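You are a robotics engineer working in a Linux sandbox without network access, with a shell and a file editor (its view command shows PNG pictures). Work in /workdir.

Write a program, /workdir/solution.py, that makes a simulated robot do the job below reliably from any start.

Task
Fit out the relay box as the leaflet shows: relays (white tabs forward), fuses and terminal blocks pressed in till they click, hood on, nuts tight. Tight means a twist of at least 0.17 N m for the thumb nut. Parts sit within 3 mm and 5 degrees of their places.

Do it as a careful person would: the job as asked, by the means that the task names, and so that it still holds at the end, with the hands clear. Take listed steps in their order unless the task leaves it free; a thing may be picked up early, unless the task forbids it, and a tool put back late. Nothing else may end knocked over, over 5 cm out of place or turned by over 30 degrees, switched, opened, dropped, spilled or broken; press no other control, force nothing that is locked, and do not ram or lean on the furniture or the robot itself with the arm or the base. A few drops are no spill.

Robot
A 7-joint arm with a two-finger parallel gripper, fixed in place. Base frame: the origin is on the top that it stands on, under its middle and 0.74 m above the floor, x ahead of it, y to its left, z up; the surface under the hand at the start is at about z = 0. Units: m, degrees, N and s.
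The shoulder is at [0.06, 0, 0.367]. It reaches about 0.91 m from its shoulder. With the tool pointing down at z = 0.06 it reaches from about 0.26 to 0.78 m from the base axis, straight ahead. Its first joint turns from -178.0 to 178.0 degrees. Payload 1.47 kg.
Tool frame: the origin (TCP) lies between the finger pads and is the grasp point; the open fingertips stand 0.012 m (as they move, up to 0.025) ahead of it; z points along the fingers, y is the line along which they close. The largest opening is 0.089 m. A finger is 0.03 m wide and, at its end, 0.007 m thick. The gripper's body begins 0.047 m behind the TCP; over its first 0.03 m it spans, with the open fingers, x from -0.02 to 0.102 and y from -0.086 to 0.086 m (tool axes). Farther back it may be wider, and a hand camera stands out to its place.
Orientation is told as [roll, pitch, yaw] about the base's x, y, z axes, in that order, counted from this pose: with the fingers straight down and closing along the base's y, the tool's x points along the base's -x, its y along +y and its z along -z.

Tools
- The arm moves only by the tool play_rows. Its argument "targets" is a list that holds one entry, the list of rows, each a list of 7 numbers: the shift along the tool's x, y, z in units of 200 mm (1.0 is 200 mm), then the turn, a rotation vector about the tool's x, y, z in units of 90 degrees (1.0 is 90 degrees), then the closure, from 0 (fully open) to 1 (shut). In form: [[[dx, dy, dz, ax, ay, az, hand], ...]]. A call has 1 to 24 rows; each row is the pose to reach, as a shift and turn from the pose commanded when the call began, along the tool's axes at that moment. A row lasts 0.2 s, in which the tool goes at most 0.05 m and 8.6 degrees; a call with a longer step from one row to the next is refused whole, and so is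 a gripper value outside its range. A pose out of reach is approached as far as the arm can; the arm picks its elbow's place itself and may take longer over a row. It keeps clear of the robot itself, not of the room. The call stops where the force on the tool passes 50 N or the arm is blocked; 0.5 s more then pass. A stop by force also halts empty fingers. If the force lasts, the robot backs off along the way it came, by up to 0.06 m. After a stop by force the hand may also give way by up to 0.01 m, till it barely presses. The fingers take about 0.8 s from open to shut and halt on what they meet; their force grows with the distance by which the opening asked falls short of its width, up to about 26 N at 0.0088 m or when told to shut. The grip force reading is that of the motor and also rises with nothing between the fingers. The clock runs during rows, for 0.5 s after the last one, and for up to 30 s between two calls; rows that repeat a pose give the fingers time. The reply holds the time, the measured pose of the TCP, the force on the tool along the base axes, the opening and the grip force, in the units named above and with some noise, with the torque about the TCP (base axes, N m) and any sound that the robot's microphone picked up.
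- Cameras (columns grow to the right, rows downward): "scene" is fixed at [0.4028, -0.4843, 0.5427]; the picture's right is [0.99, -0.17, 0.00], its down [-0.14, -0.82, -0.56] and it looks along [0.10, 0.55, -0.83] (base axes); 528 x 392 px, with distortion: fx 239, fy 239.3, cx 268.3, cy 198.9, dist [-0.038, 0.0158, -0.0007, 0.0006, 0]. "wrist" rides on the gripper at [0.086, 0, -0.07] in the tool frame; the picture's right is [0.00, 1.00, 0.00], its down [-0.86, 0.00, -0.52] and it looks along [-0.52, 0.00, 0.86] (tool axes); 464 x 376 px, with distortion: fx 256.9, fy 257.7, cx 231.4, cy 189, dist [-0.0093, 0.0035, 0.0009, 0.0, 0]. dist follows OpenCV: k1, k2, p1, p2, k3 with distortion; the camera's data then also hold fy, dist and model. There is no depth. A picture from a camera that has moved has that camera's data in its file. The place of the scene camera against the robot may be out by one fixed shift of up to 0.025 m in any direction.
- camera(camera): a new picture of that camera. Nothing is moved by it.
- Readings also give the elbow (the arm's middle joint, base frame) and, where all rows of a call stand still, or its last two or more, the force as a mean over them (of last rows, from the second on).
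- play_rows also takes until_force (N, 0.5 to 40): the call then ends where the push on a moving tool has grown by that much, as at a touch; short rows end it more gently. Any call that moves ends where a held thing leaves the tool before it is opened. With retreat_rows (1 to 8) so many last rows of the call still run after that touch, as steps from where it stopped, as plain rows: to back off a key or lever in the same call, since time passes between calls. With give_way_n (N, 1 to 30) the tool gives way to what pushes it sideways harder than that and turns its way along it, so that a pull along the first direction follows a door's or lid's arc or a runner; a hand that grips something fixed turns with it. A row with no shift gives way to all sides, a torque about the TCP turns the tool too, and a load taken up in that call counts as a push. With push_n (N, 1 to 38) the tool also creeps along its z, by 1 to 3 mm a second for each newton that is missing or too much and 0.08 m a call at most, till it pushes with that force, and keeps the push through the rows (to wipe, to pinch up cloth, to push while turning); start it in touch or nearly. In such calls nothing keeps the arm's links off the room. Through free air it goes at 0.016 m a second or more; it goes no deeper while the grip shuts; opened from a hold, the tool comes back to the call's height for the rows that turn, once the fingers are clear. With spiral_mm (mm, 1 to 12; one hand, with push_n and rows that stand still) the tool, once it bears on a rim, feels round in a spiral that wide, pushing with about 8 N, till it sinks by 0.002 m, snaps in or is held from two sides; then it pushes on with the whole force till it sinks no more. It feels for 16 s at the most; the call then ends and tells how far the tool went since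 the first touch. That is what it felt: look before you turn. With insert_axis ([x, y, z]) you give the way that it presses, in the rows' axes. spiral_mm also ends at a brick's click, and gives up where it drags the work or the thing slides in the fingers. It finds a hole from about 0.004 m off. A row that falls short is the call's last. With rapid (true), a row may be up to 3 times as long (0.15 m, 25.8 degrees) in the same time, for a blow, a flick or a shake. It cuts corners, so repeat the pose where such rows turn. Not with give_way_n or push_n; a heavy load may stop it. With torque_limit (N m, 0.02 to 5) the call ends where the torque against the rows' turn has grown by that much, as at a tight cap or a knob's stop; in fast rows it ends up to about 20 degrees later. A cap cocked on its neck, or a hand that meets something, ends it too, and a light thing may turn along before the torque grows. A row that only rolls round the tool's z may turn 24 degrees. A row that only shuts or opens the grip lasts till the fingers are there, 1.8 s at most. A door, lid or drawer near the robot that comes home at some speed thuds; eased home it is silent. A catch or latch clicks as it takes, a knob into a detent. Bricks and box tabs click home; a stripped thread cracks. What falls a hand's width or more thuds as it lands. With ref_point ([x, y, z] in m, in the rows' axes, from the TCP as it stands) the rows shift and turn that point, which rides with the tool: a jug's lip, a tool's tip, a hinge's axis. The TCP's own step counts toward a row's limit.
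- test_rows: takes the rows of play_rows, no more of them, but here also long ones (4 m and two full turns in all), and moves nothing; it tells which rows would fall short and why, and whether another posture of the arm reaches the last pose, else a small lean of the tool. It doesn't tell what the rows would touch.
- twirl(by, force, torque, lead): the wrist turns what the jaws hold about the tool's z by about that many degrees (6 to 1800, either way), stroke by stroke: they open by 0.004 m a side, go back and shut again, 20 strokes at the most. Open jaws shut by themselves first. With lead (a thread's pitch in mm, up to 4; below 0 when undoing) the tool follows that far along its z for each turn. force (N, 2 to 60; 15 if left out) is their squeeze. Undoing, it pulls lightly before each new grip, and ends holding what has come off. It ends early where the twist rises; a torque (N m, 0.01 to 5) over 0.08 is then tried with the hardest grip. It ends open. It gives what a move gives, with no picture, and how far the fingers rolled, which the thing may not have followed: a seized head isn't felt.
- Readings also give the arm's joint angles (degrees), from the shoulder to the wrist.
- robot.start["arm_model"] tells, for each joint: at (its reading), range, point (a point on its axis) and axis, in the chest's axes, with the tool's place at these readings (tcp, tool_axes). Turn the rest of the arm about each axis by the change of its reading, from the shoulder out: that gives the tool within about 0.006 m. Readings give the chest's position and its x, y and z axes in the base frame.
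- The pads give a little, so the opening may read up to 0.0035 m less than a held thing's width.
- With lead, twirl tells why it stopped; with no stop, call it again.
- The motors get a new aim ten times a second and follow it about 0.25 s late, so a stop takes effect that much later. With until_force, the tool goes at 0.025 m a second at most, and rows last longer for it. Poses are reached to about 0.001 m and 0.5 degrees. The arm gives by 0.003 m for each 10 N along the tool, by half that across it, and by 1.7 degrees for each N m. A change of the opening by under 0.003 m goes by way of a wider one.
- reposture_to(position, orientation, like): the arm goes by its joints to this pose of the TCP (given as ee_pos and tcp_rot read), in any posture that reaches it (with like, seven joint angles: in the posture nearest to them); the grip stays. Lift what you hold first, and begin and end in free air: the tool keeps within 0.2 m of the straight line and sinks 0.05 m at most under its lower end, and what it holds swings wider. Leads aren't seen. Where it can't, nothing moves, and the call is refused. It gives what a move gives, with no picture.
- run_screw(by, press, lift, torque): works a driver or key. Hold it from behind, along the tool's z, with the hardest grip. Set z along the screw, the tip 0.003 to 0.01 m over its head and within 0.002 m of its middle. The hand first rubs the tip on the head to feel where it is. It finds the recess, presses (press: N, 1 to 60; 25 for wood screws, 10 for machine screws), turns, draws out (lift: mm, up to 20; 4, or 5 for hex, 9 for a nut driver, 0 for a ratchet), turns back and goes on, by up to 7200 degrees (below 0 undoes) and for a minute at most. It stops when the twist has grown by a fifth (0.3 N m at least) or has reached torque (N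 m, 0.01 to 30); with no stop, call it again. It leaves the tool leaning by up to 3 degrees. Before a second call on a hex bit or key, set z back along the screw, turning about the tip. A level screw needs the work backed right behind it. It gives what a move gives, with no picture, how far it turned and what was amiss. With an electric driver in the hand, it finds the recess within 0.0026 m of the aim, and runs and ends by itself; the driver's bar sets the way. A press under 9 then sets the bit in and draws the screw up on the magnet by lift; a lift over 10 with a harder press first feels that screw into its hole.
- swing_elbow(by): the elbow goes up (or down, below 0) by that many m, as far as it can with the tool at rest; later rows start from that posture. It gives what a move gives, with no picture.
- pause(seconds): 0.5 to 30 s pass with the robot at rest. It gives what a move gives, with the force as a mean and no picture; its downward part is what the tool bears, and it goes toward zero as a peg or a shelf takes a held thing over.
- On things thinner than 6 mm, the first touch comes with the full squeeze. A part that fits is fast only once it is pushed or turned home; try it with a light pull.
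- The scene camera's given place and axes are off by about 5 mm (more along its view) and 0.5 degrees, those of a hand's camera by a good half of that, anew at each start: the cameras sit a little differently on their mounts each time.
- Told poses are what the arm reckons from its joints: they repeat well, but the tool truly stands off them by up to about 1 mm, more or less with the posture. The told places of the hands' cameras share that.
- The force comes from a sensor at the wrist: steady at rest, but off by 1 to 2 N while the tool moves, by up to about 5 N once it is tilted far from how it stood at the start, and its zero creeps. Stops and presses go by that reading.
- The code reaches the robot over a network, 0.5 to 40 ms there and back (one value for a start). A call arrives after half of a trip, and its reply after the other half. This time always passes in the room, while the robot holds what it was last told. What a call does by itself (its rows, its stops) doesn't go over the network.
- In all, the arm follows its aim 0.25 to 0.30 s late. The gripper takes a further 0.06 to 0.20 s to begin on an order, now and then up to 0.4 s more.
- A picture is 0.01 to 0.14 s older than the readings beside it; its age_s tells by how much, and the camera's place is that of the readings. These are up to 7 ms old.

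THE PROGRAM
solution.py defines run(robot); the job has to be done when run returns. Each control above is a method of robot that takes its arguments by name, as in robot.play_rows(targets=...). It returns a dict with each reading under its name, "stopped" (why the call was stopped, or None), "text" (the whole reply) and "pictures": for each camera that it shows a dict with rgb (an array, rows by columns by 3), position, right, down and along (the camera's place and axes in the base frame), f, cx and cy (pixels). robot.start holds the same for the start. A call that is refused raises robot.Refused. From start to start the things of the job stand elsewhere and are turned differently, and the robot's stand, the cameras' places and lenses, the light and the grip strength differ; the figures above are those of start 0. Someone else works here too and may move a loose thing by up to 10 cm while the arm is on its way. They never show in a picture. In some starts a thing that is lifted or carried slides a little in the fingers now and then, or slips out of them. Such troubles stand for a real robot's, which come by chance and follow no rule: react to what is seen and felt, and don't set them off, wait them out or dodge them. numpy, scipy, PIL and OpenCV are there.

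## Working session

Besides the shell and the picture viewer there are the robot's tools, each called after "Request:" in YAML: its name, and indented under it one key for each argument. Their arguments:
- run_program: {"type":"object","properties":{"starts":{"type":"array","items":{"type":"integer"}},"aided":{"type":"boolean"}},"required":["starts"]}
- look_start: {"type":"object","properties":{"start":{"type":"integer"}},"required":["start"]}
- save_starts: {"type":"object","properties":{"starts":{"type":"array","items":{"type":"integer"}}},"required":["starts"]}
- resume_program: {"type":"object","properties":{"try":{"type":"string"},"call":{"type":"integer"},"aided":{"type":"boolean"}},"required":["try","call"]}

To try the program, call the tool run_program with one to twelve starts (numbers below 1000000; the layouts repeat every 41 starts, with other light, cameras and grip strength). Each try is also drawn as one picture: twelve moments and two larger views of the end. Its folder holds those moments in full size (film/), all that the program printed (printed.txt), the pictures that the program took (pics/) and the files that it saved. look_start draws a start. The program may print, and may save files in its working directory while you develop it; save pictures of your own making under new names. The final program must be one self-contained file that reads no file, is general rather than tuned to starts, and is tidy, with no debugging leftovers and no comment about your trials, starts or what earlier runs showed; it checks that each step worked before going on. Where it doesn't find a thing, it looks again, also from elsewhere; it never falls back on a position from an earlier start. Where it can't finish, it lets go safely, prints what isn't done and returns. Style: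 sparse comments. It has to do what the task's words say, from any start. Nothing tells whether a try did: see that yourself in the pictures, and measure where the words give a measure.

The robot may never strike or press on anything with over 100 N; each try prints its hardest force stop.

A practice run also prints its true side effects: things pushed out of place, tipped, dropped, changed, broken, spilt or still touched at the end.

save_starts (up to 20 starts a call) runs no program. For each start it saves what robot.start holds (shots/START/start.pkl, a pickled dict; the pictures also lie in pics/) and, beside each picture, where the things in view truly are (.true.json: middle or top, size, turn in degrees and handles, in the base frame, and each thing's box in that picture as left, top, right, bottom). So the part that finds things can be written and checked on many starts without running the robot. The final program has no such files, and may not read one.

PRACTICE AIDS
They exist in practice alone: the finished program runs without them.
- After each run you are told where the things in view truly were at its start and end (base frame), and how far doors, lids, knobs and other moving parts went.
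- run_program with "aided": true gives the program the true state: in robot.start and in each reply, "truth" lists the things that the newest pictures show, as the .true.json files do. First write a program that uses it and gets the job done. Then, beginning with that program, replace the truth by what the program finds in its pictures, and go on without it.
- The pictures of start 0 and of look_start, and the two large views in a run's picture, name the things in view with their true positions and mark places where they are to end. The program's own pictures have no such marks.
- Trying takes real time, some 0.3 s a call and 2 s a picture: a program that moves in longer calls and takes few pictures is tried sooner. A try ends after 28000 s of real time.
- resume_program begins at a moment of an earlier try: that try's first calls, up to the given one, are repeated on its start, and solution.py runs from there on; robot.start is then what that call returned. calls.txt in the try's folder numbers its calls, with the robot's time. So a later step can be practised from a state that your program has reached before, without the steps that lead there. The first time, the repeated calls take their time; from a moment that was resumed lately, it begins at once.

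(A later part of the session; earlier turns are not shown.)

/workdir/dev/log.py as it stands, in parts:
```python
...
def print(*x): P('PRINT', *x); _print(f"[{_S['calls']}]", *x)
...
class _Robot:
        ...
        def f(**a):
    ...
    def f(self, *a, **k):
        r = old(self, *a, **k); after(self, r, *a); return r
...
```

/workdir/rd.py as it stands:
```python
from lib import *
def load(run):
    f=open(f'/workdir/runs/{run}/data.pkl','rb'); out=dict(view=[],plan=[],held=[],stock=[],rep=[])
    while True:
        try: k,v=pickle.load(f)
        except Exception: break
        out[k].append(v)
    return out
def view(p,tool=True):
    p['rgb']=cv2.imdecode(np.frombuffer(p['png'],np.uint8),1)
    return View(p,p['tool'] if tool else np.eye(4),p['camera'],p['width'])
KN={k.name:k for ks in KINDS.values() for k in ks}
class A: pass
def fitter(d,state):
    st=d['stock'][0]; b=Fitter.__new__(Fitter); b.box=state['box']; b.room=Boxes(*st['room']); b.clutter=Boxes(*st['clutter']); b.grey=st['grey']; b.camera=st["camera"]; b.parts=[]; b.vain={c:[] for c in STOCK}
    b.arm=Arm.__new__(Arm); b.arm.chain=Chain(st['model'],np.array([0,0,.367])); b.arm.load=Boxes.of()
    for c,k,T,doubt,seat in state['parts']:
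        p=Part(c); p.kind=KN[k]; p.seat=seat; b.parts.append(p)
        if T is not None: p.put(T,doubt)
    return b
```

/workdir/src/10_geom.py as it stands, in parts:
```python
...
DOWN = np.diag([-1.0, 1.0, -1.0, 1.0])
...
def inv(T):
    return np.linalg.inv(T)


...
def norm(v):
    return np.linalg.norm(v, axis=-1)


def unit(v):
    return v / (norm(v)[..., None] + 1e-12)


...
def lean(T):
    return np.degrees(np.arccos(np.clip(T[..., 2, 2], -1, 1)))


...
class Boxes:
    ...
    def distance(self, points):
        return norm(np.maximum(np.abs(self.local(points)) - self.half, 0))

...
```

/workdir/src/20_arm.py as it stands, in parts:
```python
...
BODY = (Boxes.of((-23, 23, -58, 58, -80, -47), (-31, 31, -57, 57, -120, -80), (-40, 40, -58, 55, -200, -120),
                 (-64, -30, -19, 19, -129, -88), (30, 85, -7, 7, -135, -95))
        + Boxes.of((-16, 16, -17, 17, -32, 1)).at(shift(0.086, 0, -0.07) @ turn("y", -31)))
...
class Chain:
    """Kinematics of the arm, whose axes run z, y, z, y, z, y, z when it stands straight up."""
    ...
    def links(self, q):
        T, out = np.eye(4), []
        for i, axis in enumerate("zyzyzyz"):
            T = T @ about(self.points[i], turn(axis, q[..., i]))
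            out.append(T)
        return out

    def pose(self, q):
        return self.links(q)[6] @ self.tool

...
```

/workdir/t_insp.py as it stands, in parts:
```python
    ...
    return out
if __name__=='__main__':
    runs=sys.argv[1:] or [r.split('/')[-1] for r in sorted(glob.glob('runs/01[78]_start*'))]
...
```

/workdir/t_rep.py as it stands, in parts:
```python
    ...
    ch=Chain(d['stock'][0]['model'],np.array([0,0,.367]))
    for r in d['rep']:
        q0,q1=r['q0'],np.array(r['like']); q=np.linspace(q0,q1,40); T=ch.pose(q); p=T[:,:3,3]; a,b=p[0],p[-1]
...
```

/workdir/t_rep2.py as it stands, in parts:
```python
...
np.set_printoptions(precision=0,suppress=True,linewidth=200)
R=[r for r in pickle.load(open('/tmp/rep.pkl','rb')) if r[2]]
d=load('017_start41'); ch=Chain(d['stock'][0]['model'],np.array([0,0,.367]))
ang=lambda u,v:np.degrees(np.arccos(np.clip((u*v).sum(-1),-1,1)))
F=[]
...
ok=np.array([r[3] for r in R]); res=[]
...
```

```bash
cd /workdir && export OMP_NUM_THREADS=1 OPENBLAS_NUM_THREADS=1 && sed -i "s/    for r in d\['rep'\]:/    for r in [r for r in d['rep'] if r['like'] is not None]:/" t_rep.py && python t_rep.py && python t_rep2.py | head -1
```

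```text
held False 2619 4
   dev ok [  0.  13.  65. 145. 175.] no [13. 18. 28. 35. 37.]
   sink ok [ 0.  0.  4. 35. 40.] no [0. 0. 0. 0. 0.]
   rot ok [  0. 101. 155. 180. 180.] no [116. 116. 133. 150. 150.]
   rotdev ok [  0.   3.  17. 177. 180.] no [ 9.  9.  9. 10. 10.]
   tilt ok [ 0.  0.  0.  5. 24.] no [0. 0. 0. 0. 0.]
   up0 ok [ 0. 23. 45. 69. 94.] no [16. 16. 16. 16. 16.]
   up01 ok [ 0. 21. 45. 67. 94.] no [16. 16. 16. 16. 16.]
   upx ok [-0.  0.  2. 17. 49.] no [0. 0. 0. 0. 0.]
   upn ok [ 0. 13. 25. 44. 66.] no [ 9. 10. 10. 10. 11.]
   jmax ok [  1.  76. 158. 224. 307.] no [101. 101. 104. 106. 106.]
   self ok [ 38. 127. 130. 130. 130.] no [125. 127. 130. 130. 130.]
   off-like [  1.   4.  14. 143.]
held True 811 747
   dev ok [  0.  25.  67. 150. 175.] no [  1.  22.  60.  98. 179.]
   sink ok [ 0.  0. 10. 36. 39.] no [ 0.  0.  0. 11. 39.]
   rot ok [  0.  53. 129. 180. 180.] no [  0.  33.  67.  96. 180.]
   rotdev ok [  0.   1.  11. 176. 179.] no [  1.   6.  10.  16. 179.]
   tilt ok [ 0.  0.  2.  8. 14.] no [ 0.  0.  1.  7. 34.]
   up0 ok [  0.   2.  63.  96. 113.] no [  4.  19.  46.  87. 102.]
   up01 ok [  0.   0.  63.  96. 113.] no [  0.  17.  46.  87. 102.]
   upx ok [-0.  0.  2.  9. 20.] no [-0.  0.  0.  1. 40.]
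   upn ok [ 0.  1. 32. 56. 66.] no [ 4. 11. 25. 47. 71.]
   jmax ok [  3.  66. 132. 172. 206.] no [ 30.  48.  67. 105. 286.]
   self ok [ 29. 127. 130. 130. 130.] no [ 28.  77.  97. 110. 129.]
   off-like [  1.   5.  16. 108.]
[(np.int64(214), np.float64(5.0), 'zlin'), (np.int64(214), np.float64(6.0), 'uplin'), (np.int64(224), np.float64(4.5), 'zdev'), (np.int64(242), np.float64(29.6), 'dq5'), (np.int64(252), np.float64(12.0), 'up0'), (np.int64(253), np.float64(5.3), 'rotdev'), (np.int64(258), np.float64(4.6), 'rotslmin'), (np.int64(263), np.float64(6.1), 'upn'), (np.int64(267), np.float64(3.3), 'updev'), (np.int64(267), np.float64(3.4), 'tiltlin')]Traceback (most recent call last):
  File "/workdir/t_rep2.py", line 24, in <module>
    if (f[k]>t)==r[3]: print(r[0],r[1],r[3],'%.0f'%f[k],r[5],r[6],'' if r[7] is None else np.abs(r[7]-r[6]).max().round(),{a:round(f[a]) for a in ('dev','sink','up01','rot')})
                       ~~~~~^^^^^^^^^^^^^^^^^^^^^^^^^^^^^^^^^^^^^^^^^^^^^^^^^^^^^^^^^^^^^^^^^^^^^^^^^^^^^^^^^^^^^^^^^^^^^^^^^^^^^^^^^^^^^^^^^^^^^^^^^^^^^^^^^^^^^^^^^^^^^^^^^^^
BrokenPipeError: [Errno 32] Broken pipe
```

```bash
cd /workdir && export OMP_NUM_THREADS=1 OPENBLAS_NUM_THREADS=1 && sed -i '/^k=sorted(res)/,$d' t_rep2.py && cat >> t_rep2.py <<'E'
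def show(r,f): print(r[0],r[1],r[3],r[5],r[6],'' if r[7] is None else np.abs(r[7]-r[6]).max().round(),{a:round(f[a]) for a in ('uplin','zdev','rotdev','dev','up01','rot')})
o=np.argsort([f['uplin'] for f in F])
print('refused, small'); [show(R[i],F[i]) for i in [i for i in o if not ok[i]][:60:2]]
print('ok, large'); [show(R[i],F[i]) for i in [i for i in o[::-1] if ok[i]][:50]]
E
python t_rep2.py | cut -c1-200
```

```text
[(np.int64(214), np.float64(5.0), 'zlin'), (np.int64(214), np.float64(6.0), 'uplin'), (np.int64(224), np.float64(4.5), 'zdev'), (np.int64(242), np.float64(29.6), 'dq5'), (np.int64(252), np.float64(12.
refused, small
80 315 False [-11.  40.  -2. 104.  52.  16. -18.] [ 10.  31.  -3. 125.  79. -33. -34.]  {'uplin': 3, 'zdev': 3, 'rotdev': 3, 'dev': 10, 'up01': 35, 'rot': 37}
65 380 False [-11.  31. -12. 125.  73.  -7.   4.] [  9.  37.  -7. 120.  69. -34. -26.]  {'uplin': 3, 'zdev': 1, 'rotdev': 1, 'dev': 11, 'up01': 37, 'rot': 57}
77 460 False [-37.  28.  19. 134.  66. -10.   9.] [ 10.  39.  -4. 126.  66. -35. -18.]  {'uplin': 3, 'zdev': 2, 'rotdev': 2, 'dev': 13, 'up01': 44, 'rot': 62}
63 330 False [ 36.  41.  -0. 102.  57.  15. -25.] [ 54.  34.   4. 117.  89. -38. -42.]  {'uplin': 3, 'zdev': 4, 'rotdev': 5, 'dev': 11, 'up01': 34, 'rot': 38}
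59 265 False [-65.  43.   0.  97.  50.  20. -30.] [-49.  38.   1. 109.  83. -29. -50.]  {'uplin': 3, 'zdev': 5, 'rotdev': 5, 'dev': 17, 'up01': 31, 'rot': 36}
59 443 False [-99.   8.  41. 144.  86. -20. -57.] [-96.   5.   2. 155.  40.   7. -54.]  {'uplin': 4, 'zdev': 3, 'rotdev': 3, 'dev': 30, 'up01': 19, 'rot': 24}
77 462 False [-37.  28.  19. 134.  66. -10.   9.] [  9.  31.  -2. 125.  79. -33. -34.]  {'uplin': 5, 'zdev': 1, 'rotdev': 1, 'dev': 12, 'up01': 44, 'rot': 62}
61 181 False [-54.  40.   0. 107.  59.  -1.  12.] [-46.  39.  -3. 115.  66. -33. -30.]  {'uplin': 5, 'zdev': 3, 'rotdev': 3, 'dev': 6, 'up01': 47, 'rot': 52}
76 559 False [-19.   7.  62. 143.  69. -19. -22.] [ 29.  -5.   0. 158.  -0.  26.  14.]  {'uplin': 5, 'zdev': 7, 'rotdev': 7, 'dev': 39, 'up01': 41, 'rot': 49}
77 411 False [ -38.  -20.    3.   36. -156.  -28.   78.] [ -66.    0.   20.  112. -113.    3.   40.]  {'uplin': 5, 'zdev': 7, 'rotdev': 7, 'dev': 161, 'up01': 71, 'rot': 75}
59 444 False [-99.   8.  41. 144.  86. -20. -57.] [-99.  -6.   1. 157.  21.  17. -38.]  {'uplin': 5, 'zdev': 5, 'rotdev': 6, 'dev': 40, 'up01': 19, 'rot': 24}
76 491 False [ -9.   9.  58. 147.  70. -17. -32.] [ 33.  -3.  -4. 156.  -1.  27.  14.]  {'uplin': 6, 'zdev': 7, 'rotdev': 8, 'dev': 24, 'up01': 34, 'rot': 36}
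77 413 False [ -38.  -20.    3.   36. -156.  -28.   78.] [ -40.   13.  -10.   99. -122.    1.   52.]  {'uplin': 6, 'zdev': 6, 'rotdev': 6, 'dev': 164, 'up01': 71, 'rot': 75}
81 413 False [ -32.  -20.  -28.  143.  101.  -15. -111.] [ -72.   -4.  -37.  152.   63.   32. -102.]  {'uplin': 6, 'zdev': 4, 'rotdev': 6, 'dev': 48, 'up01': 26, 'rot': 27}
65 290 False [-40.  38.  -8. 125. -61. -26. -54.] [ -20.   37.    0.  107.  -57.   15. -102.]  {'uplin': 6, 'zdev': 1, 'rotdev': 2, 'dev': 16, 'up01': 46, 'rot': 68}
76 493 False [ -9.   9.  58. 147.  70. -17. -32.] [ 30. -10.  -1. 155.  -1.  35.  14.]  {'uplin': 6, 'zdev': 8, 'rotdev': 9, 'dev': 22, 'up01': 34, 'rot': 36}
77 409 False [ -38.  -20.    3.   36. -156.  -28.   78.] [ -32.    5.  -17.  110. -107.   -3.   36.]  {'uplin': 7, 'zdev': 7, 'rotdev': 7, 'dev': 163, 'up01': 76, 'rot': 79}
80 360 False [-10.  51.  -1.  90.  61.   9.  18.] [  7.  47. -11. 106.  75. -24. -34.]  {'uplin': 7, 'zdev': 4, 'rotdev': 4, 'dev': 10, 'up01': 54, 'rot': 60}
70 215 False [-44.  36.  -4. 124. -69. -22. -52.] [ -19.   37.   -1.  108.  -57.   14. -102.]  {'uplin': 7, 'zdev': 2, 'rotdev': 2, 'dev': 18, 'up01': 44, 'rot': 65}
81 412 False [ -32.  -20.  -28.  143.  101.  -15. -111.] [ -79.    9.  -30.  149.   80.   35. -118.]  {'uplin': 7, 'zdev': 4, 'rotdev': 7, 'dev': 45, 'up01': 26, 'rot': 27}
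77 431 False [ -38.  -20.    3.   36. -156.  -28.   78.] [ -28.    4.  -10.  113. -120.    3.   58.]  {'uplin': 7, 'zdev': 8, 'rotdev': 8, 'dev': 168, 'up01': 77, 'rot': 78}
71 540 False [ 15.   4. -62. 138. -80. -19.  51.] [-22.  -3.  -2. 156.  -0.  27.   6.]  {'uplin': 7, 'zdev': 9, 'rotdev': 9, 'dev': 35, 'up01': 45, 'rot': 49}
77 366 False [ -34.   10.  -18.  120. -130.  -32.   16.] [-39.  22.  -4. 130. -73.  29.  38.]  {'uplin': 7, 'zdev': 7, 'rotdev': 7, 'dev': 69, 'up01': 0, 'rot': 90}
65 305 False [ -32.   10.  -20.  120. -130.  -33.   16.] [-38.  21.  -5. 130. -72.  28.  38.]  {'uplin': 7, 'zdev': 7, 'rotdev': 7, 'dev': 70, 'up01': 0, 'rot': 90}
77 354 False [-46.  32.  -2. 126. -71. -21. -46.] [ -18.   37.   -2.  108.  -56.   14. -102.]  {'uplin': 7, 'zdev': 2, 'rotdev': 2, 'dev': 18, 'up01': 46, 'rot': 68}
65 515 False [-57.   8.  58. 143.  73. -17. -17.] [  5.   8.  -6. 153.   2.  19.  42.]  {'uplin': 7, 'zdev': 9, 'rotdev': 9, 'dev': 51, 'up01': 38, 'rot': 42}
77 350 False [-39.  38.  -8. 126. -60. -26. -55.] [ -21.   31.    2.  110.  -49.   18. -110.]  {'uplin': 8, 'zdev': 2, 'rotdev': 3, 'dev': 21, 'up01': 46, 'rot': 68}
80 537 False [-75.   9. 143.  67. 141. -92. -48.] [-53.   6.  96.  86.  95. -44. -52.]  {'uplin': 8, 'zdev': 4, 'rotdev': 8, 'dev': 11, 'up01': 54, 'rot': 55}
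58 531 False [ -56.  -18.   50.   91. -141.   -9.   61.] [ -41.    6.   32.   95. -111.   27.   62.]  {'uplin': 8, 'zdev': 5, 'rotdev': 6, 'dev': 45, 'up01': 47, 'rot': 58}
77 467 False [ -1.  12. -22. 141.  39.   6.  39.] [ 10.  39.  -4. 126.  66. -35. -18.]  {'uplin': 8, 'zdev': 4, 'rotdev': 4, 'dev': 27, 'up01': 44, 'rot': 62}
ok, large
69 184 True [-100.   35.   -6.  116.   72.   68. -151.] [-65.  58.  -4.  63.  17.  97.  18.] 1.0 {'uplin': 51, 'zdev': 33, 'rotdev': 33, 'dev': 16, 'up01': 99, 'rot': 121}
56 406 True [-48.  52.   2.  74.  19.  88.  28.] [ -38.   32.   -5.  116.   70.   58. -142.] 1.0 {'uplin': 46, 'zdev': 19, 'rotdev': 19, 'dev': 13, 'up01': 90, 'rot': 142}
97 310 True [-44.  53.  -2.  73.  22.  90.  25.] [ -39.   32.   -5.  116.   70.   58. -142.] 1.0 {'uplin': 46, 'zdev': 19, 'rotdev': 19, 'dev': 14, 'up01': 90, 'rot': 141}
78 77 True [ 75.  16. -45. 147.  -2.  65. 163.] [-44.  37.   1. 103.   1.  85.   2.] 1.0 {'uplin': 46, 'zdev': 26, 'rotdev': 26, 'dev': 57, 'up01': 90, 'rot': 120}
60 217 True [ -62.   48.    8.   86.   20.   89. -154.] [-13.  42.  -5.  92.  21.  83.  18.] 0.0 {'uplin': 45, 'zdev': 15, 'rotdev': 15, 'dev': 21, 'up01': 90, 'rot': 149}
55 287 True [87. 51.  1. 73. -5. 88. -5.] [ 71.  26. -20. 131. -25.  71. 158.] 0.0 {'uplin': 44, 'zdev': 17, 'rotdev': 179, 'dev': 65, 'up01': 87, 'rot': 177}
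79 421 True [-40.  48.  -1.  82.   3.  91.   2.] [ -2.  53.  -5.  78. -33.  85. 142.] 3.0 {'uplin': 41, 'zdev': 22, 'rotdev': 22, 'dev': 11, 'up01': 90, 'rot': 120}
51 509 True [-41.  50.  -1.  78.   3.  92.   2.] [ -52.   39.    9.  105.   59.   54. -134.] 1.0 {'uplin': 40, 'zdev': 22, 'rotdev': 22, 'dev': 28, 'up01': 90, 'rot': 120}
72 99 True [-51.  47.  -7.  86.  24.  90.  18.] [ -33.   50.   10.   86.   56.   44. -114.] 1.0 {'uplin': 40, 'zdev': 10, 'rotdev': 11, 'dev': 27, 'up01': 90, 'rot': 145}
57 140 True [-49.  43.  -0.  91.  -2.  86.  -3.] [ -26.   37.    4.  110.   79.   44. -134.] 0.0 {'uplin': 39, 'zdev': 20, 'rotdev': 21, 'dev': 14, 'up01': 90, 'rot': 120}
67 136 True [ -8.  42.   4. 128.  46. -47. -11.] [-19.  43.  -3.  99. -62.  13. -98.] 1.0 {'uplin': 38, 'zdev': 16, 'rotdev': 16, 'dev': 108, 'up01': 87, 'rot': 180}
73 56 True [-50.  57.   3.  63.  -4.  90.  -2.] [ -49.   49.   26.   99.   67.   43. -134.] 0.0 {'uplin': 38, 'zdev': 21, 'rotdev': 24, 'dev': 23, 'up01': 90, 'rot': 120}
73 186 True [-14.  66.  -6.  47.  21.  96.  26.] [ -17.   43.   -1.  100. -122.   26.  142.] 2.0 {'uplin': 37, 'zdev': 41, 'rotdev': 46, 'dev': 118, 'up01': 87, 'rot': 87}
75 113 True [-6. 46.  0. 84.  8. 89. 10.] [ 57.  46. -22.  97. -85.  18. 126.] 1.0 {'uplin': 37, 'zdev': 40, 'rotdev': 42, 'dev': 131, 'up01': 90, 'rot': 92}
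68 520 True [ -63.   39.    3.  103.   33.   79. -152.] [  1.  37.  -7. 103. -27.  70. -34.] 1.0 {'uplin': 35, 'zdev': 30, 'rotdev': 30, 'dev': 39, 'up01': 90, 'rot': 93}
48 293 True [-36.  44. -20.  91. -35.  29. -96.] [-44.  42.  -0. 124.  55. -41. -14.] 2.0 {'uplin': 34, 'zdev': 17, 'rotdev': 17, 'dev': 84, 'up01': 87, 'rot': 170}
48 396 True [-76.  58.  -8.  70. -25.  92. 144.] [-75.  19. -10. 134.  68.  47.  38.] 1.0 {'uplin': 33, 'zdev': 24, 'rotdev': 27, 'dev': 30, 'up01': 90, 'rot': 97}
51 275 True [  3.  52. -10.  81. -40.  68. 128.] [-16.  51.  -5.  77.  20.  90.  18.] 0.0 {'uplin': 33, 'zdev': 20, 'rotdev': 20, 'dev': 47, 'up01': 87, 'rot': 105}
54 118 True [-145.   17.   42.  138.   -6.   73. -168.] [-37.  11. -17. 141. -19.  42. -38.] 1.0 {'uplin': 31, 'zdev': 21, 'rotdev': 21, 'dev': 34, 'up01': 64, 'rot': 94}
67 178 True [ -46.   53.   36.   87.  -19.   97. -162.] [-36.  38.  19. 101. -84.  24. -86.] 2.0 {'uplin': 26, 'zdev': 20, 'rotdev': 23, 'dev': 85, 'up01': 87, 'rot': 90}
55 221 True [78. 46.  4. 82. -6. 76. 43.] [ 72.  26. -21. 132. -25.  71. 158.] 0.0 {'uplin': 23, 'zdev': 5, 'rotdev': 5, 'dev': 52, 'up01': 72, 'rot': 134}
50 296 True [ 35.  50.   7.  88.  40.  18. -67.] [33. 51. -5. 74. 18. 83. 22.] 1.0 {'uplin': 23, 'zdev': 12, 'rotdev': 13, 'dev': 22, 'up01': 63, 'rot': 92}
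78 253 True [-16.  18. -15. 150.  15. -15.   3.] [  47.   21.   -5.  115.   20.   65. -150.] 3.0 {'uplin': 21, 'zdev': 32, 'rotdev': 178, 'dev': 141, 'up01': 3, 'rot': 133}
48 526 True [-97.  26. -24. 126. -80. -61.  22.] [-67.  37.  -5. 101.  14.  81.  10.] 1.0 {'uplin': 20, 'zdev': 29, 'rotdev': 30, 'dev': 163, 'up01': 99, 'rot': 111}
67 299 True [ -17.   62.    6.   64.  -25.   28. -148.] [-46.  49.  -1.  77.  -0.  80.  -2.] 1.0 {'uplin': 19, 'zdev': 34, 'rotdev': 176, 'dev': 64, 'up01': 3, 'rot': 163}
48 375 True [-46.  17. -10. 151.  93. -41. -18.] [-76.  21. -12. 133.  71.  53.  34.] 90.0 {'uplin': 19, 'zdev': 9, 'rotdev': 10, 'dev': 60, 'up01': 90, 'rot': 98}
74 157 True [-43.  48.  -0.  65.   1. 107.   1.] [  3.  44.  -1. 120.  60. -40. -18.] 2.0 {'uplin': 19, 'zdev': 20, 'rotdev': 21, 'dev': 86, 'up01': 90, 'rot': 90}
52 79 True [ 20.  43.   3.  93. -42.  69. -43.] [  23.   37.    2.  101.   73.   46. -122.] 2.0 {'uplin': 18, 'zdev': 18, 'rotdev': 19, 'dev': 79, 'up01': 90, 'rot': 90}
68 318 True [ -6.  42.  -1.  94. -44.  57. -55.] [  8.  37.  -6. 120.  69. -35. -26.] 1.0 {'uplin': 18, 'zdev': 24, 'rotdev': 24, 'dev': 166, 'up01': 87, 'rot': 139}
57 203 True [-45.  25.   2. 112.   1.  85.   2.] [  7.  47. -11. 106.  75. -23. -34.] 2.0 {'uplin': 18, 'zdev': 18, 'rotdev': 19, 'dev': 40, 'up01': 87, 'rot': 87}
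48 252 True [-114.    6.   37.  153.  -79.   17.  -38.] [-42.  40.   3. 132.  56. -47. -10.] 2.0 {'uplin': 18, 'zdev': 21, 'rotdev': 22, 'dev': 71, 'up01': 71, 'rot': 132}
62 76 True [16. 51.  2. 73. -1. 62. 33.] [  47.   46.   -8.   96. -101.   30.  134.] 2.0 {'uplin': 17, 'zdev': 22, 'rotdev': 23, 'dev': 42, 'up01': 61, 'rot': 63}
41 186 True [-39.  35.  -3. 105.   4.  80.   2.] [  4.  41.  -7. 110.  72. -31. -34.] 2.0 {'uplin': 17, 'zdev': 17, 'rotdev': 18, 'dev': 74, 'up01': 90, 'rot': 90}
52 56 True [ 34.  52. -10.  82. -19.  26.  52.] [  3.  31.   7. 109. -20.  43. -66.] 1.0 {'uplin': 15, 'zdev': 8, 'rotdev': 8, 'dev': 24, 'up01': 37, 'rot': 102}
97 134 True [-26.   6. -12. 130.  20.  81.  19.] [ 16.  39.  -3. 135.  63. -45.  -6.] 1.0 {'uplin': 15, 'zdev': 10, 'rotdev': 10, 'dev': 36, 'up01': 90, 'rot': 92}
72 159 True [-24.  28.  -6. 116.  11.  73.   6.] [ 10.  37.  -8. 120.  69. -33. -26.] 1.0 {'uplin': 15, 'zdev': 15, 'rotdev': 16, 'dev': 80, 'up01': 87, 'rot': 87}
75 54 True [ 52.  35.  -1. 106. -51.  49. -55.] [  -2.   42.   30.   96.   69.   36. -138.] 1.0 {'uplin': 14, 'zdev': 23, 'rotdev': 23, 'dev': 37, 'up01': 96, 'rot': 101}
56 178 True [ 6. 48. -9. 80.  8. 53. 95.] [ 22.   0. -74. 156.   1.  24.   2.] 3.0 {'uplin': 14, 'zdev': 14, 'rotdev': 14, 'dev': 147, 'up01': 0, 'rot': 45}
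75 298 True [ 32.   7.   9. 164.  34. -58.   0.] [32. 57. -6. 65. 20. 91. 22.] 1.0 {'uplin': 14, 'zdev': 13, 'rotdev': 14, 'dev': 57, 'up01': 100, 'rot': 100}
51 232 True [-31.  34.   5.  88. -18.  93. -22.] [  3.  41.   4. 128.  60. -45. -14.] 2.0 {'uplin': 13, 'zdev': 22, 'rotdev': 24, 'dev': 103, 'up01': 87, 'rot': 96}
57 243 True [-18.  18.  -2. 118.   4.  66.   1.] [ -2.  48.  -0. 109.  62. -36. -26.] 2.0 {'uplin': 13, 'zdev': 18, 'rotdev': 18, 'dev': 81, 'up01': 73, 'rot': 76}
48 211 True [-91.  37.  -5.  84.   0.  81.  -7.] [-41.  40.   1. 132.  57. -46. -10.] 2.0 {'uplin': 13, 'zdev': 14, 'rotdev': 14, 'dev': 110, 'up01': 72, 'rot': 72}
56 200 True [-52.  21.  -1. 114.   1.  67.   1.] [ 16.  39.  -3. 135.  63. -45.  -6.] 1.0 {'uplin': 12, 'zdev': 11, 'rotdev': 11, 'dev': 89, 'up01': 72, 'rot': 73}
72 242 True [-20.  41.   2.  93.  -2.  46. -62.] [ 71.   0. -67. 144.   1.  36. -42.] 7.0 {'uplin': 12, 'zdev': 12, 'rotdev': 12, 'dev': 54, 'up01': 0, 'rot': 0}
72 264 True [-10.  55.   5.  49. -26.  79. -25.] [  3.  38.  -2. 116.  54. -42. -10.] 1.0 {'uplin': 12, 'zdev': 25, 'rotdev': 26, 'dev': 175, 'up01': 77, 'rot': 97}
69 267 True [-68.  32.  -5. 109. -18.  71. -23.] [-43.  36.  -2. 121.  49. -44.  -6.] 2.0 {'uplin': 11, 'zdev': 11, 'rotdev': 12, 'dev': 111, 'up01': 98, 'rot': 111}
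64 209 True [-13.  33.  -3. 105.   2.  41. -61.] [ 94.  -1. -78. 157.  -3.  24. -26.] 10.0 {'uplin': 11, 'zdev': 11, 'rotdev': 11, 'dev': 57, 'up01': 0, 'rot': 1}
53 458 True [-40.  44.  -2.  86.   2.  84.   2.] [ -6.  35.   2. 125.  37. -63.   6.] 1.0 {'uplin': 11, 'zdev': 4, 'rotdev': 5, 'dev': 151, 'up01': 113, 'rot': 115}
56 220 True [-13.  27.  -0. 116.  -0.  37. -58.] [100.  -1. -84. 157.  -4.  24. -26.] 10.0 {'uplin': 10, 'zdev': 10, 'rotdev': 10, 'dev': 46, 'up01': 0, 'rot': 0}
60 429 True [ 2. 41. -0. 91.  0. 47. 81.] [-41.  -1.  54. 165.   2.  15. -34.] 7.0 {'uplin': 10, 'zdev': 10, 'rotdev': 10, 'dev': 58, 'up01': 0, 'rot': 124}
```

```bash
cd /workdir && export OMP_NUM_THREADS=1 OPENBLAS_NUM_THREADS=1 && cat > t_rep3.py <<'E'
from rd import *
np.set_printoptions(precision=0,suppress=True,linewidth=200)
ALL=pickle.load(open('/tmp/rep.pkl','rb')); R=[r for r in ALL if r[2]]
d=load('017_start41'); ch=Chain(d['stock'][0]['model'],np.array([0,0,.367]))
def jac(q):
    L=ch.links(q); p=(L[6]@ch.tool)[...,:3,3]; J=[]
    for i,a in enumerate('zyzyzyz'):
        w=L[i][...,:3,'xyz'.index(a)]; o=L[i][...,:3,:3]@ch.points[i]+L[i][...,:3,3]; J.append(np.concatenate([np.cross(w,p-o),w],-1))
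    return np.stack(J,-1)
def feats(r):
    q=np.linspace(r[5],r[6],41); J=jac(q); f={}
    for s in (1,.3,.1):
        S=np.linalg.svd(J*np.array([1,1,1,s,s,s])[:,None],compute_uv=False); f[f'smin{s}']=-S[:,-1].min()*1e3; f[f'sminmid{s}']=-(S[:,-1].min()/min(S[0,-1],S[-1,-1]))*100
    f['man']=-S.prod(1).min()*1e6
    f['wr']=-np.hypot(np.abs(q[:,4])-90,q[:,5]).min()
    for k in(1,2,3,5):f[f'wr{k}']=-np.hypot((np.abs(q[:,4])-90)/k,q[:,5]).min()
    f['q6']=-np.abs(q[:,5]).min()
    return f
if __name__=='__main__':
  F=[feats(r) for r in R]; ok=np.array([r[3] and np.abs(r[7]-r[6]).max()<25 for r in R]); res=[]
  for k in F[0]:
    x=np.array([f[k] for f in F]); e=[(int(((x>t)==ok).sum()),float(t)) for t in np.unique(x.round(1))]; res.append((*min(e),k))
  print(len(R),ok.sum(),sorted(res)[:10]); _,t,k=sorted(res)[0]; n=0
  for r,f,o in zip(R,F,ok):
    if (f[k]>t)==o and n<70: n+=1; print(r[0],r[1],r[3],'%.0f'%f[k],r[5],r[6],'' if r[7] is None else np.abs(r[7]-r[6]).max().round())
E
python t_rep3.py | cut -c1-220
```

```text
1558 805 [(103, -11.6, 'smin0.1'), (105, -31.7, 'smin0.3'), (112, -49.4, 'smin1'), (134, -36.7, 'wr'), (134, -36.7, 'wr1'), (138, -20.8, 'wr2'), (142, -15.0, 'wr3'), (152, -14.1, 'wr5'), (157, -8.0, 'man'), (166, -95.6, 
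41 119 False -14 [-36.  34.  12. 125.  56. -25. 144.] [ -2.  48.  -0. 109.  62. -36. -26.] 
41 186 True -10 [-39.  35.  -3. 105.   4.  80.   2.] [  4.  41.  -7. 110.  72. -31. -34.] 2.0
41 226 False -18 [-38.  37.  27. 125.  82. -45. 141.] [ -1.  48.  -1. 109.  63. -35. -26.] 
41 271 False -12 [-23.  47.  10.  91.  54.  21.  91.] [ -1.  48.  -1. 109.  62. -36. -26.] 
44 97 False -17 [-84.  29.  43. 162.  21. -48. 153.] [ 10.  52.  -2.  99.  83. -37. -38.] 
48 143 False -14 [ -30.   26.  -35.  155.   70.  -27. -176.] [-37.  37.  -3. 131.  62. -36. -14.] 
48 252 True -11 [-114.    6.   37.  153.  -79.   17.  -38.] [-42.  40.   3. 132.  56. -47. -10.] 2.0
48 474 False -50 [-109.   30.   -2.  122.   60.   67. -151.] [-66.  32.  -6. 108.  14.  74.  10.] 
48 497 False -47 [-44.  48.  -6.  91. -28.  93. 155.] [-81.  33.   3. 106. -19.  69. -22.] 
50 119 False -35 [ 44.  11.  -3. 142. -46.  39. -46.] [  36.   38.    1.  111. -123.   39.  150.] 
50 251 False -21 [ 49.  40. -11. 106. -72.  45. 133.] [ 40.  38. -11. 107. -65.  12. -86.] 
56 220 True -6 [-13.  27.  -0. 116.  -0.  37. -58.] [100.  -1. -84. 157.  -4.  24. -26.] 10.0
64 209 True -11 [-13.  33.  -3. 105.   2.  41. -61.] [ 94.  -1. -78. 157.  -3.  24. -26.] 10.0
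67 242 False -17 [-51.  37.   2. 148.  -3. -56.  -2.] [-19.  43.  -4.  99. -61.  13. -98.] 
67 332 False -22 [-50.  42.  -0. 147.  -5. -66.  -0.] [ -16.   43.   -5.   99.  -40.   14. -118.] 
53 437 True -10 [-12.  60.   3.  62.  19.  50. -72.] [-26.  11. -12. 153.   6.  -4.   2.] 3.0
54 239 False -55 [-31.   9.   1. 145. -23.  56. -18.] [-28.  26. -23. 132. -34.  66. 154.] 
54 285 False -51 [-90.  30.  -3. 112.  -8.  74. -11.] [-22.  24. -31. 135. -30.  61. 150.] 
57 118 True -11 [-33.  56.  -0.  72.  10.  31. -26.] [-61.   9.   3. 162. -18. -16.   6.] 2.0
57 203 True -8 [-45.  25.   2. 112.   1.  85.   2.] [  7.  47. -11. 106.  75. -23. -34.] 2.0
69 463 False -38 [-50.   2. -44. 155.  45.  45.  42.] [-128.   35.   15.  119.   49.   68. -150.] 
72 159 True -11 [-24.  28.  -6. 116.  11.  73.   6.] [ 10.  37.  -8. 120.  69. -33. -26.] 1.0
73 292 False -12 [-53.  48.  12.  90.  54.  30.  79.] [ -2.  48.  -0. 109.  62. -36. -26.] 
74 554 False -14 [ -6.  20.  -5. 144.  26. -34.  -8.] [-49.  35.  10. 110.  52.  46.  54.] 
75 32 False -34 [ 51.  35.  -2. 105. -42.  46. -62.] [  47.   45.   -5.   99. -109.   37.  142.] 
75 338 False -23 [ 48.  40.  -4. 103. -66.  16. -88.] [  41.   38.   -7.  109. -116.   30.  146.] 
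75 432 False -42 [  3.  12.  -2. 144.  67.  45.  35.] [   7.   36.   -1.  111.   70.   55. -138.] 
78 159 False -50 [-44.  14.   3. 138.  36.  54.  30.] [-105.   27.   33.  137.   41.   57. -150.] 
79 249 True -9 [-12.  21.   2. 126.  -1.  32. -54.] [ 96.  -1. -80. 157.  -3.  23. -26.] 12.0
97 200 True -9 [-14.  27.   1. 117.  -1.  37. -58.] [ 97.  -1. -81. 157.  -3.  23. -26.] 9.0
58 77 True -34 [ -5.  51.  -5.  74.  -0.  57. 124.] [  6.  17.  -2. 133.   1.  31. -42.] 101.0
58 312 False -13 [ -7.  46.   3. 106.  56. -16.  48.] [  3.  44.  -2. 119.  60. -39. -18.] 
58 313 False -13 [ -7.  46.   3. 106.  56. -16.  48.] [  3.  44.  -2. 119.  60. -39. -18.] 
58 314 False -12 [ -7.  46.   3. 106.  56. -16.  48.] [ 10.  37.  -8. 120.  69. -34. -26.] 
58 534 True -11 [ -43.  -15.   41.   94. -139.   -4.   55.] [ -27.   10.   22.  107. -111.   33.   64.] 0.0
59 204 True -10 [-59.  41.  -3.  99.  54.  20. -27.] [-42.  45.  -8. 113.  65. -26. -26.] 2.0
59 266 True -11 [-65.  43.   0.  97.  50.  20. -30.] [-42.  44.  -8. 113.  65. -27. -26.] 0.0
59 441 True -6 [-101.   11.   96.  128.  150.  -59.  -57.] [-98.   7.  39. 145.  84. -19. -55.] 2.0
61 246 True -8 [-62.  48.   1.  94.  52.   8. -32.] [-51.  53.   2.  90.  79. -32. -50.] 3.0
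61 264 True -33 [-66.  46.  -1.  82.   1.  51. -66.] [-53.  11.   5. 142.  -2.  27. -46.] 59.0
61 366 True -10 [-107.   -3.   -3.  165.   57.   50.   23.] [-58.  33.  -7. 126.  63.  -8. -14.] 2.0
61 367 True -10 [-57.  33.  -8. 126.  61.  -8. -12.] [-42.  45.  -8. 113.  65. -27. -26.] 3.0
61 535 True -2 [  32.   14.  -92.  145. -157.  -38.  -58.] [  4.  10. -55. 146. -94. -12. -26.] 2.0
63 157 True -0 [ 51.  37. -12. 111.  64.  14. -25.] [ 78.  37. -24. 116. 102. -25. -46.] 1.0
63 224 True -10 [ 32.  42.   4. 104.  50.   3. -22.] [ 48.  40.   5. 112.  79. -41. -38.] 0.0
63 331 True -7 [ 36.  41.  -0. 102.  57.  15. -25.] [ 64.  41.  -7. 119.  80. -33. -26.] 0.0
63 490 True -8 [-33.  11. 124. 124. 144. -70. -81.] [ 14.   9.  65. 133.  75. -23. -55.] 3.0
63 494 True -7 [ 16.   8.  62. 134.  75. -22. -54.] [ 17.  33.   3. 158.  21. -59.  14.] 0.0
65 178 True -9 [-18.  33.  -1. 120.  58.  -4.  -6.] [  3.  37.   0. 119.  70. -37. -30.] 2.0
65 222 True -10 [ -4.  44.  -7. 100.  53.  10.  -8.] [  8.  37.  -6. 120.  69. -35. -26.] 2.0
65 354 True -3 [ -39.  -20.  -20.   44. -142.  -46.   29.] [-12.   9. -45. 111. -98. -16.  21.] 2.0
65 355 True -0 [-13.   8. -44. 112. -96. -15.  19.] [ -1.  20. -55. 136. -81.  -4.  18.] 0.0
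65 356 True -6 [ -1.  20. -55. 137. -81.  -4.  18.] [ -40.   21.  -13.  130. -113.    8.   46.] 1.0
65 379 True -6 [-43.  22. -20. 132.  86.  36.  49.] [-10.  31. -12. 125.  75.  -7.   2.] 2.0
65 381 True -6 [-11.  31. -12. 125.  73.  -7.   4.] [  3.  44.  -1. 119.  60. -39. -18.] 2.0
65 442 True -7 [ -8.  32.  -3. 120.  69.   2.  -6.] [ 11.  39.  -5. 126.  67. -35. -18.] 1.0
65 514 True -6 [-122.   12.  128.  130.  152.  -56.  -86.] [-59.  10.  61. 141.  77. -19. -22.] 5.0
65 535 True -8 [  11.  -36.   -6.  126.  160.  -55. -106.] [-50. -19.  19. 145. 122.  -5. -92.] 3.0
65 536 True -9 [-50. -19.  18. 145. 124.  -5. -95.] [-91.  -8.  35. 158.  96.  28. -82.] 3.0
65 721 True -9 [  46.  -16.  -39.  114. -175.  -73.  112.] [ 22.   0. -20. 119. -97. -24.  53.] 8.0
65 748 True -8 [   1.  -56.  -22.  115. -146.  -64.   99.] [   3.  -26.  -24.  127. -112.  -11.  109.] 1.0
65 749 True -6 [   4.  -26.  -25.  127. -111.  -11.  108.] [  4.  -2. -27. 138. -84.  33. 117.] 3.0
65 921 True -10 [-16.   7.  -9. 126. -36.  48. -42.] [-57.  35.  -5. 137. -62. -34. -16.] 1.0
66 183 True -8 [ -9.  36.  -8. 113.  61.   3. -12.] [  5.  41.  -7. 110.  72. -30. -34.] 2.0
66 248 True -7 [ -8.  37.  -2. 109.  52.  11. -21.] [  8.  31.  -1. 125.  79. -34. -34.] 1.0
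66 314 True -7 [ -9.  38.  -1. 109.  51.  10. -21.] [ 10.  31.  -3. 125.  80. -34. -34.] 1.0
70 213 True -11 [-72.  35.  -7. 144. -80. -64.   3.] [-44.  36.  -4. 125. -68. -23. -52.] 1.0
70 268 True -2 [ -37.  -18.  -23.   26. -144.  -48.   30.] [  -3.    6.  -53.  110. -100.  -15.   21.] 2.0
70 269 True -1 [  -5.    6.  -51.  109. -101.  -15.   22.] [ 10.  16. -64. 142. -84.  -2.  18.] 2.0
70 298 True -7 [-18.  14. -48. 134.  99.  52.  43.] [  1.  30. -20. 129.  78.  -4.   3.] 1.0
```

```bash
cd /workdir && export OMP_NUM_THREADS=1 OPENBLAS_NUM_THREADS=1 && cat > t_rep4.py <<'E'
from rd import *
np.set_printoptions(precision=0,suppress=True,linewidth=200)
ALL=pickle.load(open('/tmp/rep.pkl','rb')); R=[r for r in ALL if r[2]]
d=load('017_start41'); ch=Chain(d['stock'][0]['model'],np.array([0,0,.367]))
def feats(r):
    q=np.linspace(r[5],r[6],201); T=ch.pose(q); f={}
    P=(inv(T)@T[0]@np.array([0,0,.022,1]))[:,:3]
    f['body']=-BODY.distance(P).min()*1e3; f['palm']=-BODY[:3].distance(P).min()*1e3
    v=unit(P[4]-P[0]); f['vz']=-v[2]*100; f['vx']=v[0]*100; f['-vx']=-v[0]*100; f['vy']=abs(v[1])*100
    p=T[:,:3,3]; f['fall']=(p[0,2]-p[-1,2])*1e3; f['len']=-norm(p[-1]-p[0])*1e3
    f['zmin']=-P[:,2].min()*1e3
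    return f
if __name__=='__main__':
  F=[feats(r) for r in R]; ok=np.array([r[3] and np.abs(r[7]-r[6]).max()<25 for r in R]); res=[]
  for k in F[0]:
    x=np.array([f[k] for f in F]); e=[(int(((x>t)==ok).sum()),float(t)) for t in np.unique(x.round(1))]; res.append((*min(e),k))
  print(len(R),ok.sum(),sorted(res)[:10])
E
python t_rep4.py | cut -c1-420
```

```text
1558 805 [(220, 20.5, 'zmin'), (241, -60.8, 'palm'), (243, -60.8, 'body'), (256, 23.4, 'vz'), (318, 28.7, 'fall'), (688, -23.3, 'vx'), (701, -61.3, '-vx'), (752, 99.9, 'vy'), (753, -1.4, 'len')]
```

```bash
cd /workdir && export OMP_NUM_THREADS=1 OPENBLAS_NUM_THREADS=1 && cat > t_rep5.py <<'E'
from t_rep4 import *
want=[('65',379),('65',380),('65',381),('58',312),('58',314),('80',315),('61',181),('59',265),('59',266),('63',330),('63',331),('48',474),('54',239),('54',285),('75',32),('50',119),('69',184)]
for w in want:
  for r in R:
    if (r[0],r[1])==w:
        q=np.linspace(r[5],r[6],9); T=ch.pose(q); P=(inv(T)@T[0]@np.array([0,0,.022,1]))[:,:3]*1e3
        print(r[0],r[1],r[3],r[5],r[6],'p0',T[0,:3,3]*1e3,'p1',T[-1,:3,3]*1e3,'ph',P[1],P[2],P[-1],'\n      tilt',lean(T@DOWN),'upx',T[:,2,0]*100,'upy',T[:,2,1]*100, 'z',T[:,2,3]*1e3)
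E
python t_rep5.py | cut -c1-260
```

```text
65 379 True [-43.  22. -20. 132.  86.  36.  49.] [-10.  31. -12. 125.  75.  -7.   2.] p0 [ 343. -403.  130.] p1 [ 511. -311.  125.] ph [ 9. -8.  6.] [ 25. -12.  -7.] [114. 140.  -7.] 
      tilt [37. 33. 29. 27. 25. 24. 25. 27. 30.] upx [-61. -53. -44. -33. -21.  -9.   5.  18.  31.] upy [ -0. -11. -21. -30. -36. -40. -42. -42. -39.] z [130. 122. 115. 111. 110. 110. 113. 118. 125.]
65 380 False [-11.  31. -12. 125.  73.  -7.   4.] [  9.  37.  -7. 120.  69. -34. -26.] p0 [ 511. -312.  127.] p1 [ 624. -170.  180.] ph [11. 17. 26.] [18. 37. 31.] [-36. 180.  70.] 
      tilt [30. 32. 34. 37. 39. 42. 45. 47. 50.] upx [31. 38. 46. 52. 58. 64. 69. 73. 77.] upy [-39. -37. -33. -29. -24. -19. -13.  -7.   0.] z [127. 132. 137. 143. 150. 157. 164. 172. 180.]
65 381 True [-11.  31. -12. 125.  73.  -7.   4.] [  3.  44.  -1. 119.  60. -39. -18.] p0 [ 511. -312.  127.] p1 [ 624. -170.  130.] ph [12. 13. 21.] [21. 30. 21.] [  3. 180.  38.] 
      tilt [30. 32. 34. 36. 39. 42. 44. 47. 50.] upx [31. 39. 46. 53. 59. 64. 69. 73. 77.] upy [-39. -36. -32. -27. -22. -17. -12.  -6.   0.] z [127. 125. 125. 125. 125. 126. 127. 128. 130.]
58 312 False [ -7.  46.   3. 106.  56. -16.  48.] [  3.  44.  -2. 119.  60. -39. -18.] p0 [ 697. -161.  109.] p1 [ 623. -171.  130.] ph [-4. -6. 27.] [ -7. -14.  32.] [  9. -64.  70.] 
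      tilt [39. 39. 41. 42. 43. 45. 46. 48. 50.] upx [ 2. 14. 27. 39. 50. 60. 67. 73. 76.] upy [-62. -62. -59. -54. -47. -37. -26. -14.   0.] z [109. 109. 110. 111. 114. 117. 121. 125. 130.]
58 314 False [ -7.  46.   3. 106.  56. -16.  48.] [ 10.  37.  -8. 120.  69. -34. -26.] p0 [ 697. -161.  109.] p1 [ 623. -171.  180.] ph [-4. -1. 32.] [-10.  -3.  42.] [-30. -64. 102.] 
      tilt [39. 40. 41. 42. 44. 45. 47. 48. 50.] upx [ 2. 15. 27. 39. 51. 60. 68. 73. 76.] upy [-62. -62. -59. -54. -47. -37. -26. -14.   0.] z [109. 116. 124. 132. 141. 150. 160. 170. 180.]
80 315 False [-11.  40.  -2. 104.  52.  16. -18.] [ 10.  31.  -3. 125.  79. -33. -34.] p0 [ 691. -146.  119.] p1 [ 588. -136.  180.] ph [ 2.  3. 27.] [ 4.  3. 35.] [  4. -74. 117.] 
      tilt [28. 30. 31. 33. 35. 37. 39. 42. 45.] upx [27. 34. 40. 46. 52. 57. 62. 67. 71.] upy [-39. -36. -33. -29. -24. -19. -13.  -7.   0.] z [119. 124. 129. 135. 141. 149. 158. 168. 180.]
61 181 False [-54.  40.   0. 107.  59.  -1.  12.] [-46.  39.  -3. 115.  66. -33. -30.] p0 [ 381. -565.  124.] p1 [ 320. -561.  180.] ph [-8. -3. 27.] [-16.  -7.  31.] [-48. -67.  58.] 
      tilt [33. 34. 36. 38. 40. 42. 45. 47. 50.] upx [18. 28. 37. 46. 54. 62. 68. 73. 77.] upy [-51. -49. -46. -41. -35. -28. -19. -10.  -0.] z [124. 128. 134. 139. 146. 153. 162. 170. 180.]
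59 265 False [-65.  43.   0.  97.  50.  20. -30.] [-49.  38.   1. 109.  83. -29. -50.] p0 [ 365. -607.  134.] p1 [ 321. -560.  180.] ph [-7.  5. 24.] [-12.   7.  28.] [ -8. -54.  83.] 
      tilt [31. 33. 35. 37. 39. 40. 42. 43. 45.] upx [36. 42. 48. 53. 58. 62. 65. 68. 71.] upy [-38. -35. -32. -28. -24. -19. -13.  -7.  -0.] z [134. 140. 146. 152. 157. 162. 168. 174. 180.]
59 266 True [-65.  43.   0.  97.  50.  20. -30.] [-42.  44.  -8. 113.  65. -27. -26.] p0 [ 365. -607.  134.] p1 [ 321. -560.  130.] ph [ 4. -3. 17.] [10. -7. 14.] [ 27. -54.  48.] 
      tilt [31. 31. 31. 32. 34. 36. 38. 41. 45.] upx [36. 39. 43. 47. 52. 56. 61. 66. 71.] upy [-38. -34. -29. -25. -20. -15. -10.  -5.  -0.] z [134. 127. 121. 117. 115. 115. 118. 123. 130.]
63 330 False [ 36.  41.  -0. 102.  57.  15. -25.] [ 54.  34.   4. 117.  89. -38. -42.] p0 [600. 387. 131.] p1 [511. 320. 180.] ph [-0.  5. 26.] [ 1.  6. 32.] [ 19. -77. 115.] 
      tilt [32. 33. 35. 36. 38. 39. 41. 43. 45.] upx [32. 39. 44. 50. 55. 59. 64. 67. 71.] upy [-41. -39. -36. -32. -27. -21. -15.  -8.  -0.] z [131. 136. 141. 145. 151. 156. 163. 171. 180.]
63 331 True [ 36.  41.  -0. 102.  57.  15. -25.] [ 64.  41.  -7. 119.  80. -33. -26.] p0 [600. 387. 131.] p1 [511. 320. 130.] ph [10. -2. 18.] [20. -6. 18.] [ 55. -77.  80.] 
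      tilt [32. 32. 32. 32. 34. 36. 38. 41. 45.] upx [32. 37. 41. 46. 50. 55. 60. 66. 71.] upy [-41. -38. -33. -29. -23. -18. -12.  -6.  -0.] z [131. 124. 118. 114. 112. 112. 115. 121. 130.]
48 474 False [-109.   30.   -2.  122.   60.   67. -151.] [-66.  32.  -6. 108.  14.  74.  10.] p0 [  74. -443.  130.] p1 [ 229. -375.  130.] ph [-12.  14.  -3.] [-20.  30. -25.] [ 64. 137. -30.] 
      tilt [55. 52. 50. 47. 44. 42. 39. 37. 35.] upx [ 82.  74.  58.  35.   8. -18. -40. -54. -57.] upy [ -0. -27. -50. -64. -69. -64. -49. -26.  -0.] z [130. 128. 127. 126. 125. 125. 125. 127. 130.]
54 239 False [-31.   9.   1. 145. -23.  56. -18.] [-28.  26. -23. 132. -34.  66. 154.] p0 [ 266. -191.  130.] p1 [ 139. -320.  130.] ph [  4. -17.  12.] [ -6. -36.   1.] [-82. 128. -84.] 
      tilt [32. 35. 37. 40. 43. 46. 49. 52. 55.] upx [-54. -53. -44. -26.  -2.  26.  52.  72.  82.] upy [-0. 21. 42. 59. 68. 67. 54. 31.  0.] z [130. 127. 124. 122. 121. 121. 123. 126. 130.]
54 285 False [-90.  30.  -3. 112.  -8.  74. -11.] [-22.  24. -31. 135. -30.  61. 150.] p0 [   1. -377.  130.] p1 [ 140. -320.  130.] ph [ 5. 18. 20.] [19. 30. 24.] [ 78. -44. 120.] 
      tilt [37. 39. 40. 42. 44. 45. 47. 49. 50.] upx [-60. -57. -43. -21.   5.  32.  54.  70.  77.] upy [ 0. 26. 48. 63. 69. 64. 49. 27.  1.] z [130. 127. 124. 124. 124. 125. 126. 128. 130.]
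75 32 False [ 51.  35.  -2. 105. -42.  46. -62.] [  47.   45.   -5.   99. -109.   37.  142.] p0 [494. 373. 130.] p1 [614. 394. 130.] ph [ 13. -18.  12.] [  9. -39.  -1.] [-71.  28. -87.] 
      tilt [30. 35. 39. 44. 48. 52. 55. 58. 60.] upx [-50. -52. -42. -22.   5.  34.  60.  79.  87.] upy [ 0. 24. 48. 66. 74. 71. 55. 31.  0.] z [130. 131. 133. 134. 135. 135. 135. 133. 130.]
50 119 False [ 44.  11.  -3. 142. -46.  39. -46.] [  36.   38.    1.  111. -123.   39.  150.] p0 [393. 193. 130.] p1 [611. 320. 130.] ph [  1. -36.  15.] [-22. -66.   2.] [-123.  135. -174.] 
      tilt [27. 32. 36. 41. 45. 49. 53. 57. 60.] upx [-46. -48. -39. -20.   6.  34.  59.  78.  87.] upy [-0. 22. 45. 62. 70. 67. 53. 29. -0.] z [130. 131. 133. 134. 134. 135. 134. 133. 130.]
69 184 True [-100.   35.   -6.  116.   72.   68. -151.] [-65.  58.  -4.  63.  17.  97.  18.] p0 [ 107. -500.  131.] p1 [ 320. -459.  130.] ph [-23.   7. -10.] [-42.  19. -39.] [ 41. 194. -20.] 
      tilt [59. 58. 56. 54. 51. 48. 45. 42. 40.] upx [ 85.  81.  66.  43.  15. -16. -42. -60. -64.] upy [  3. -25. -50. -68. -76. -73. -57. -31.   0.] z [131. 134. 135. 134. 133. 131. 129. 129. 130.]
```

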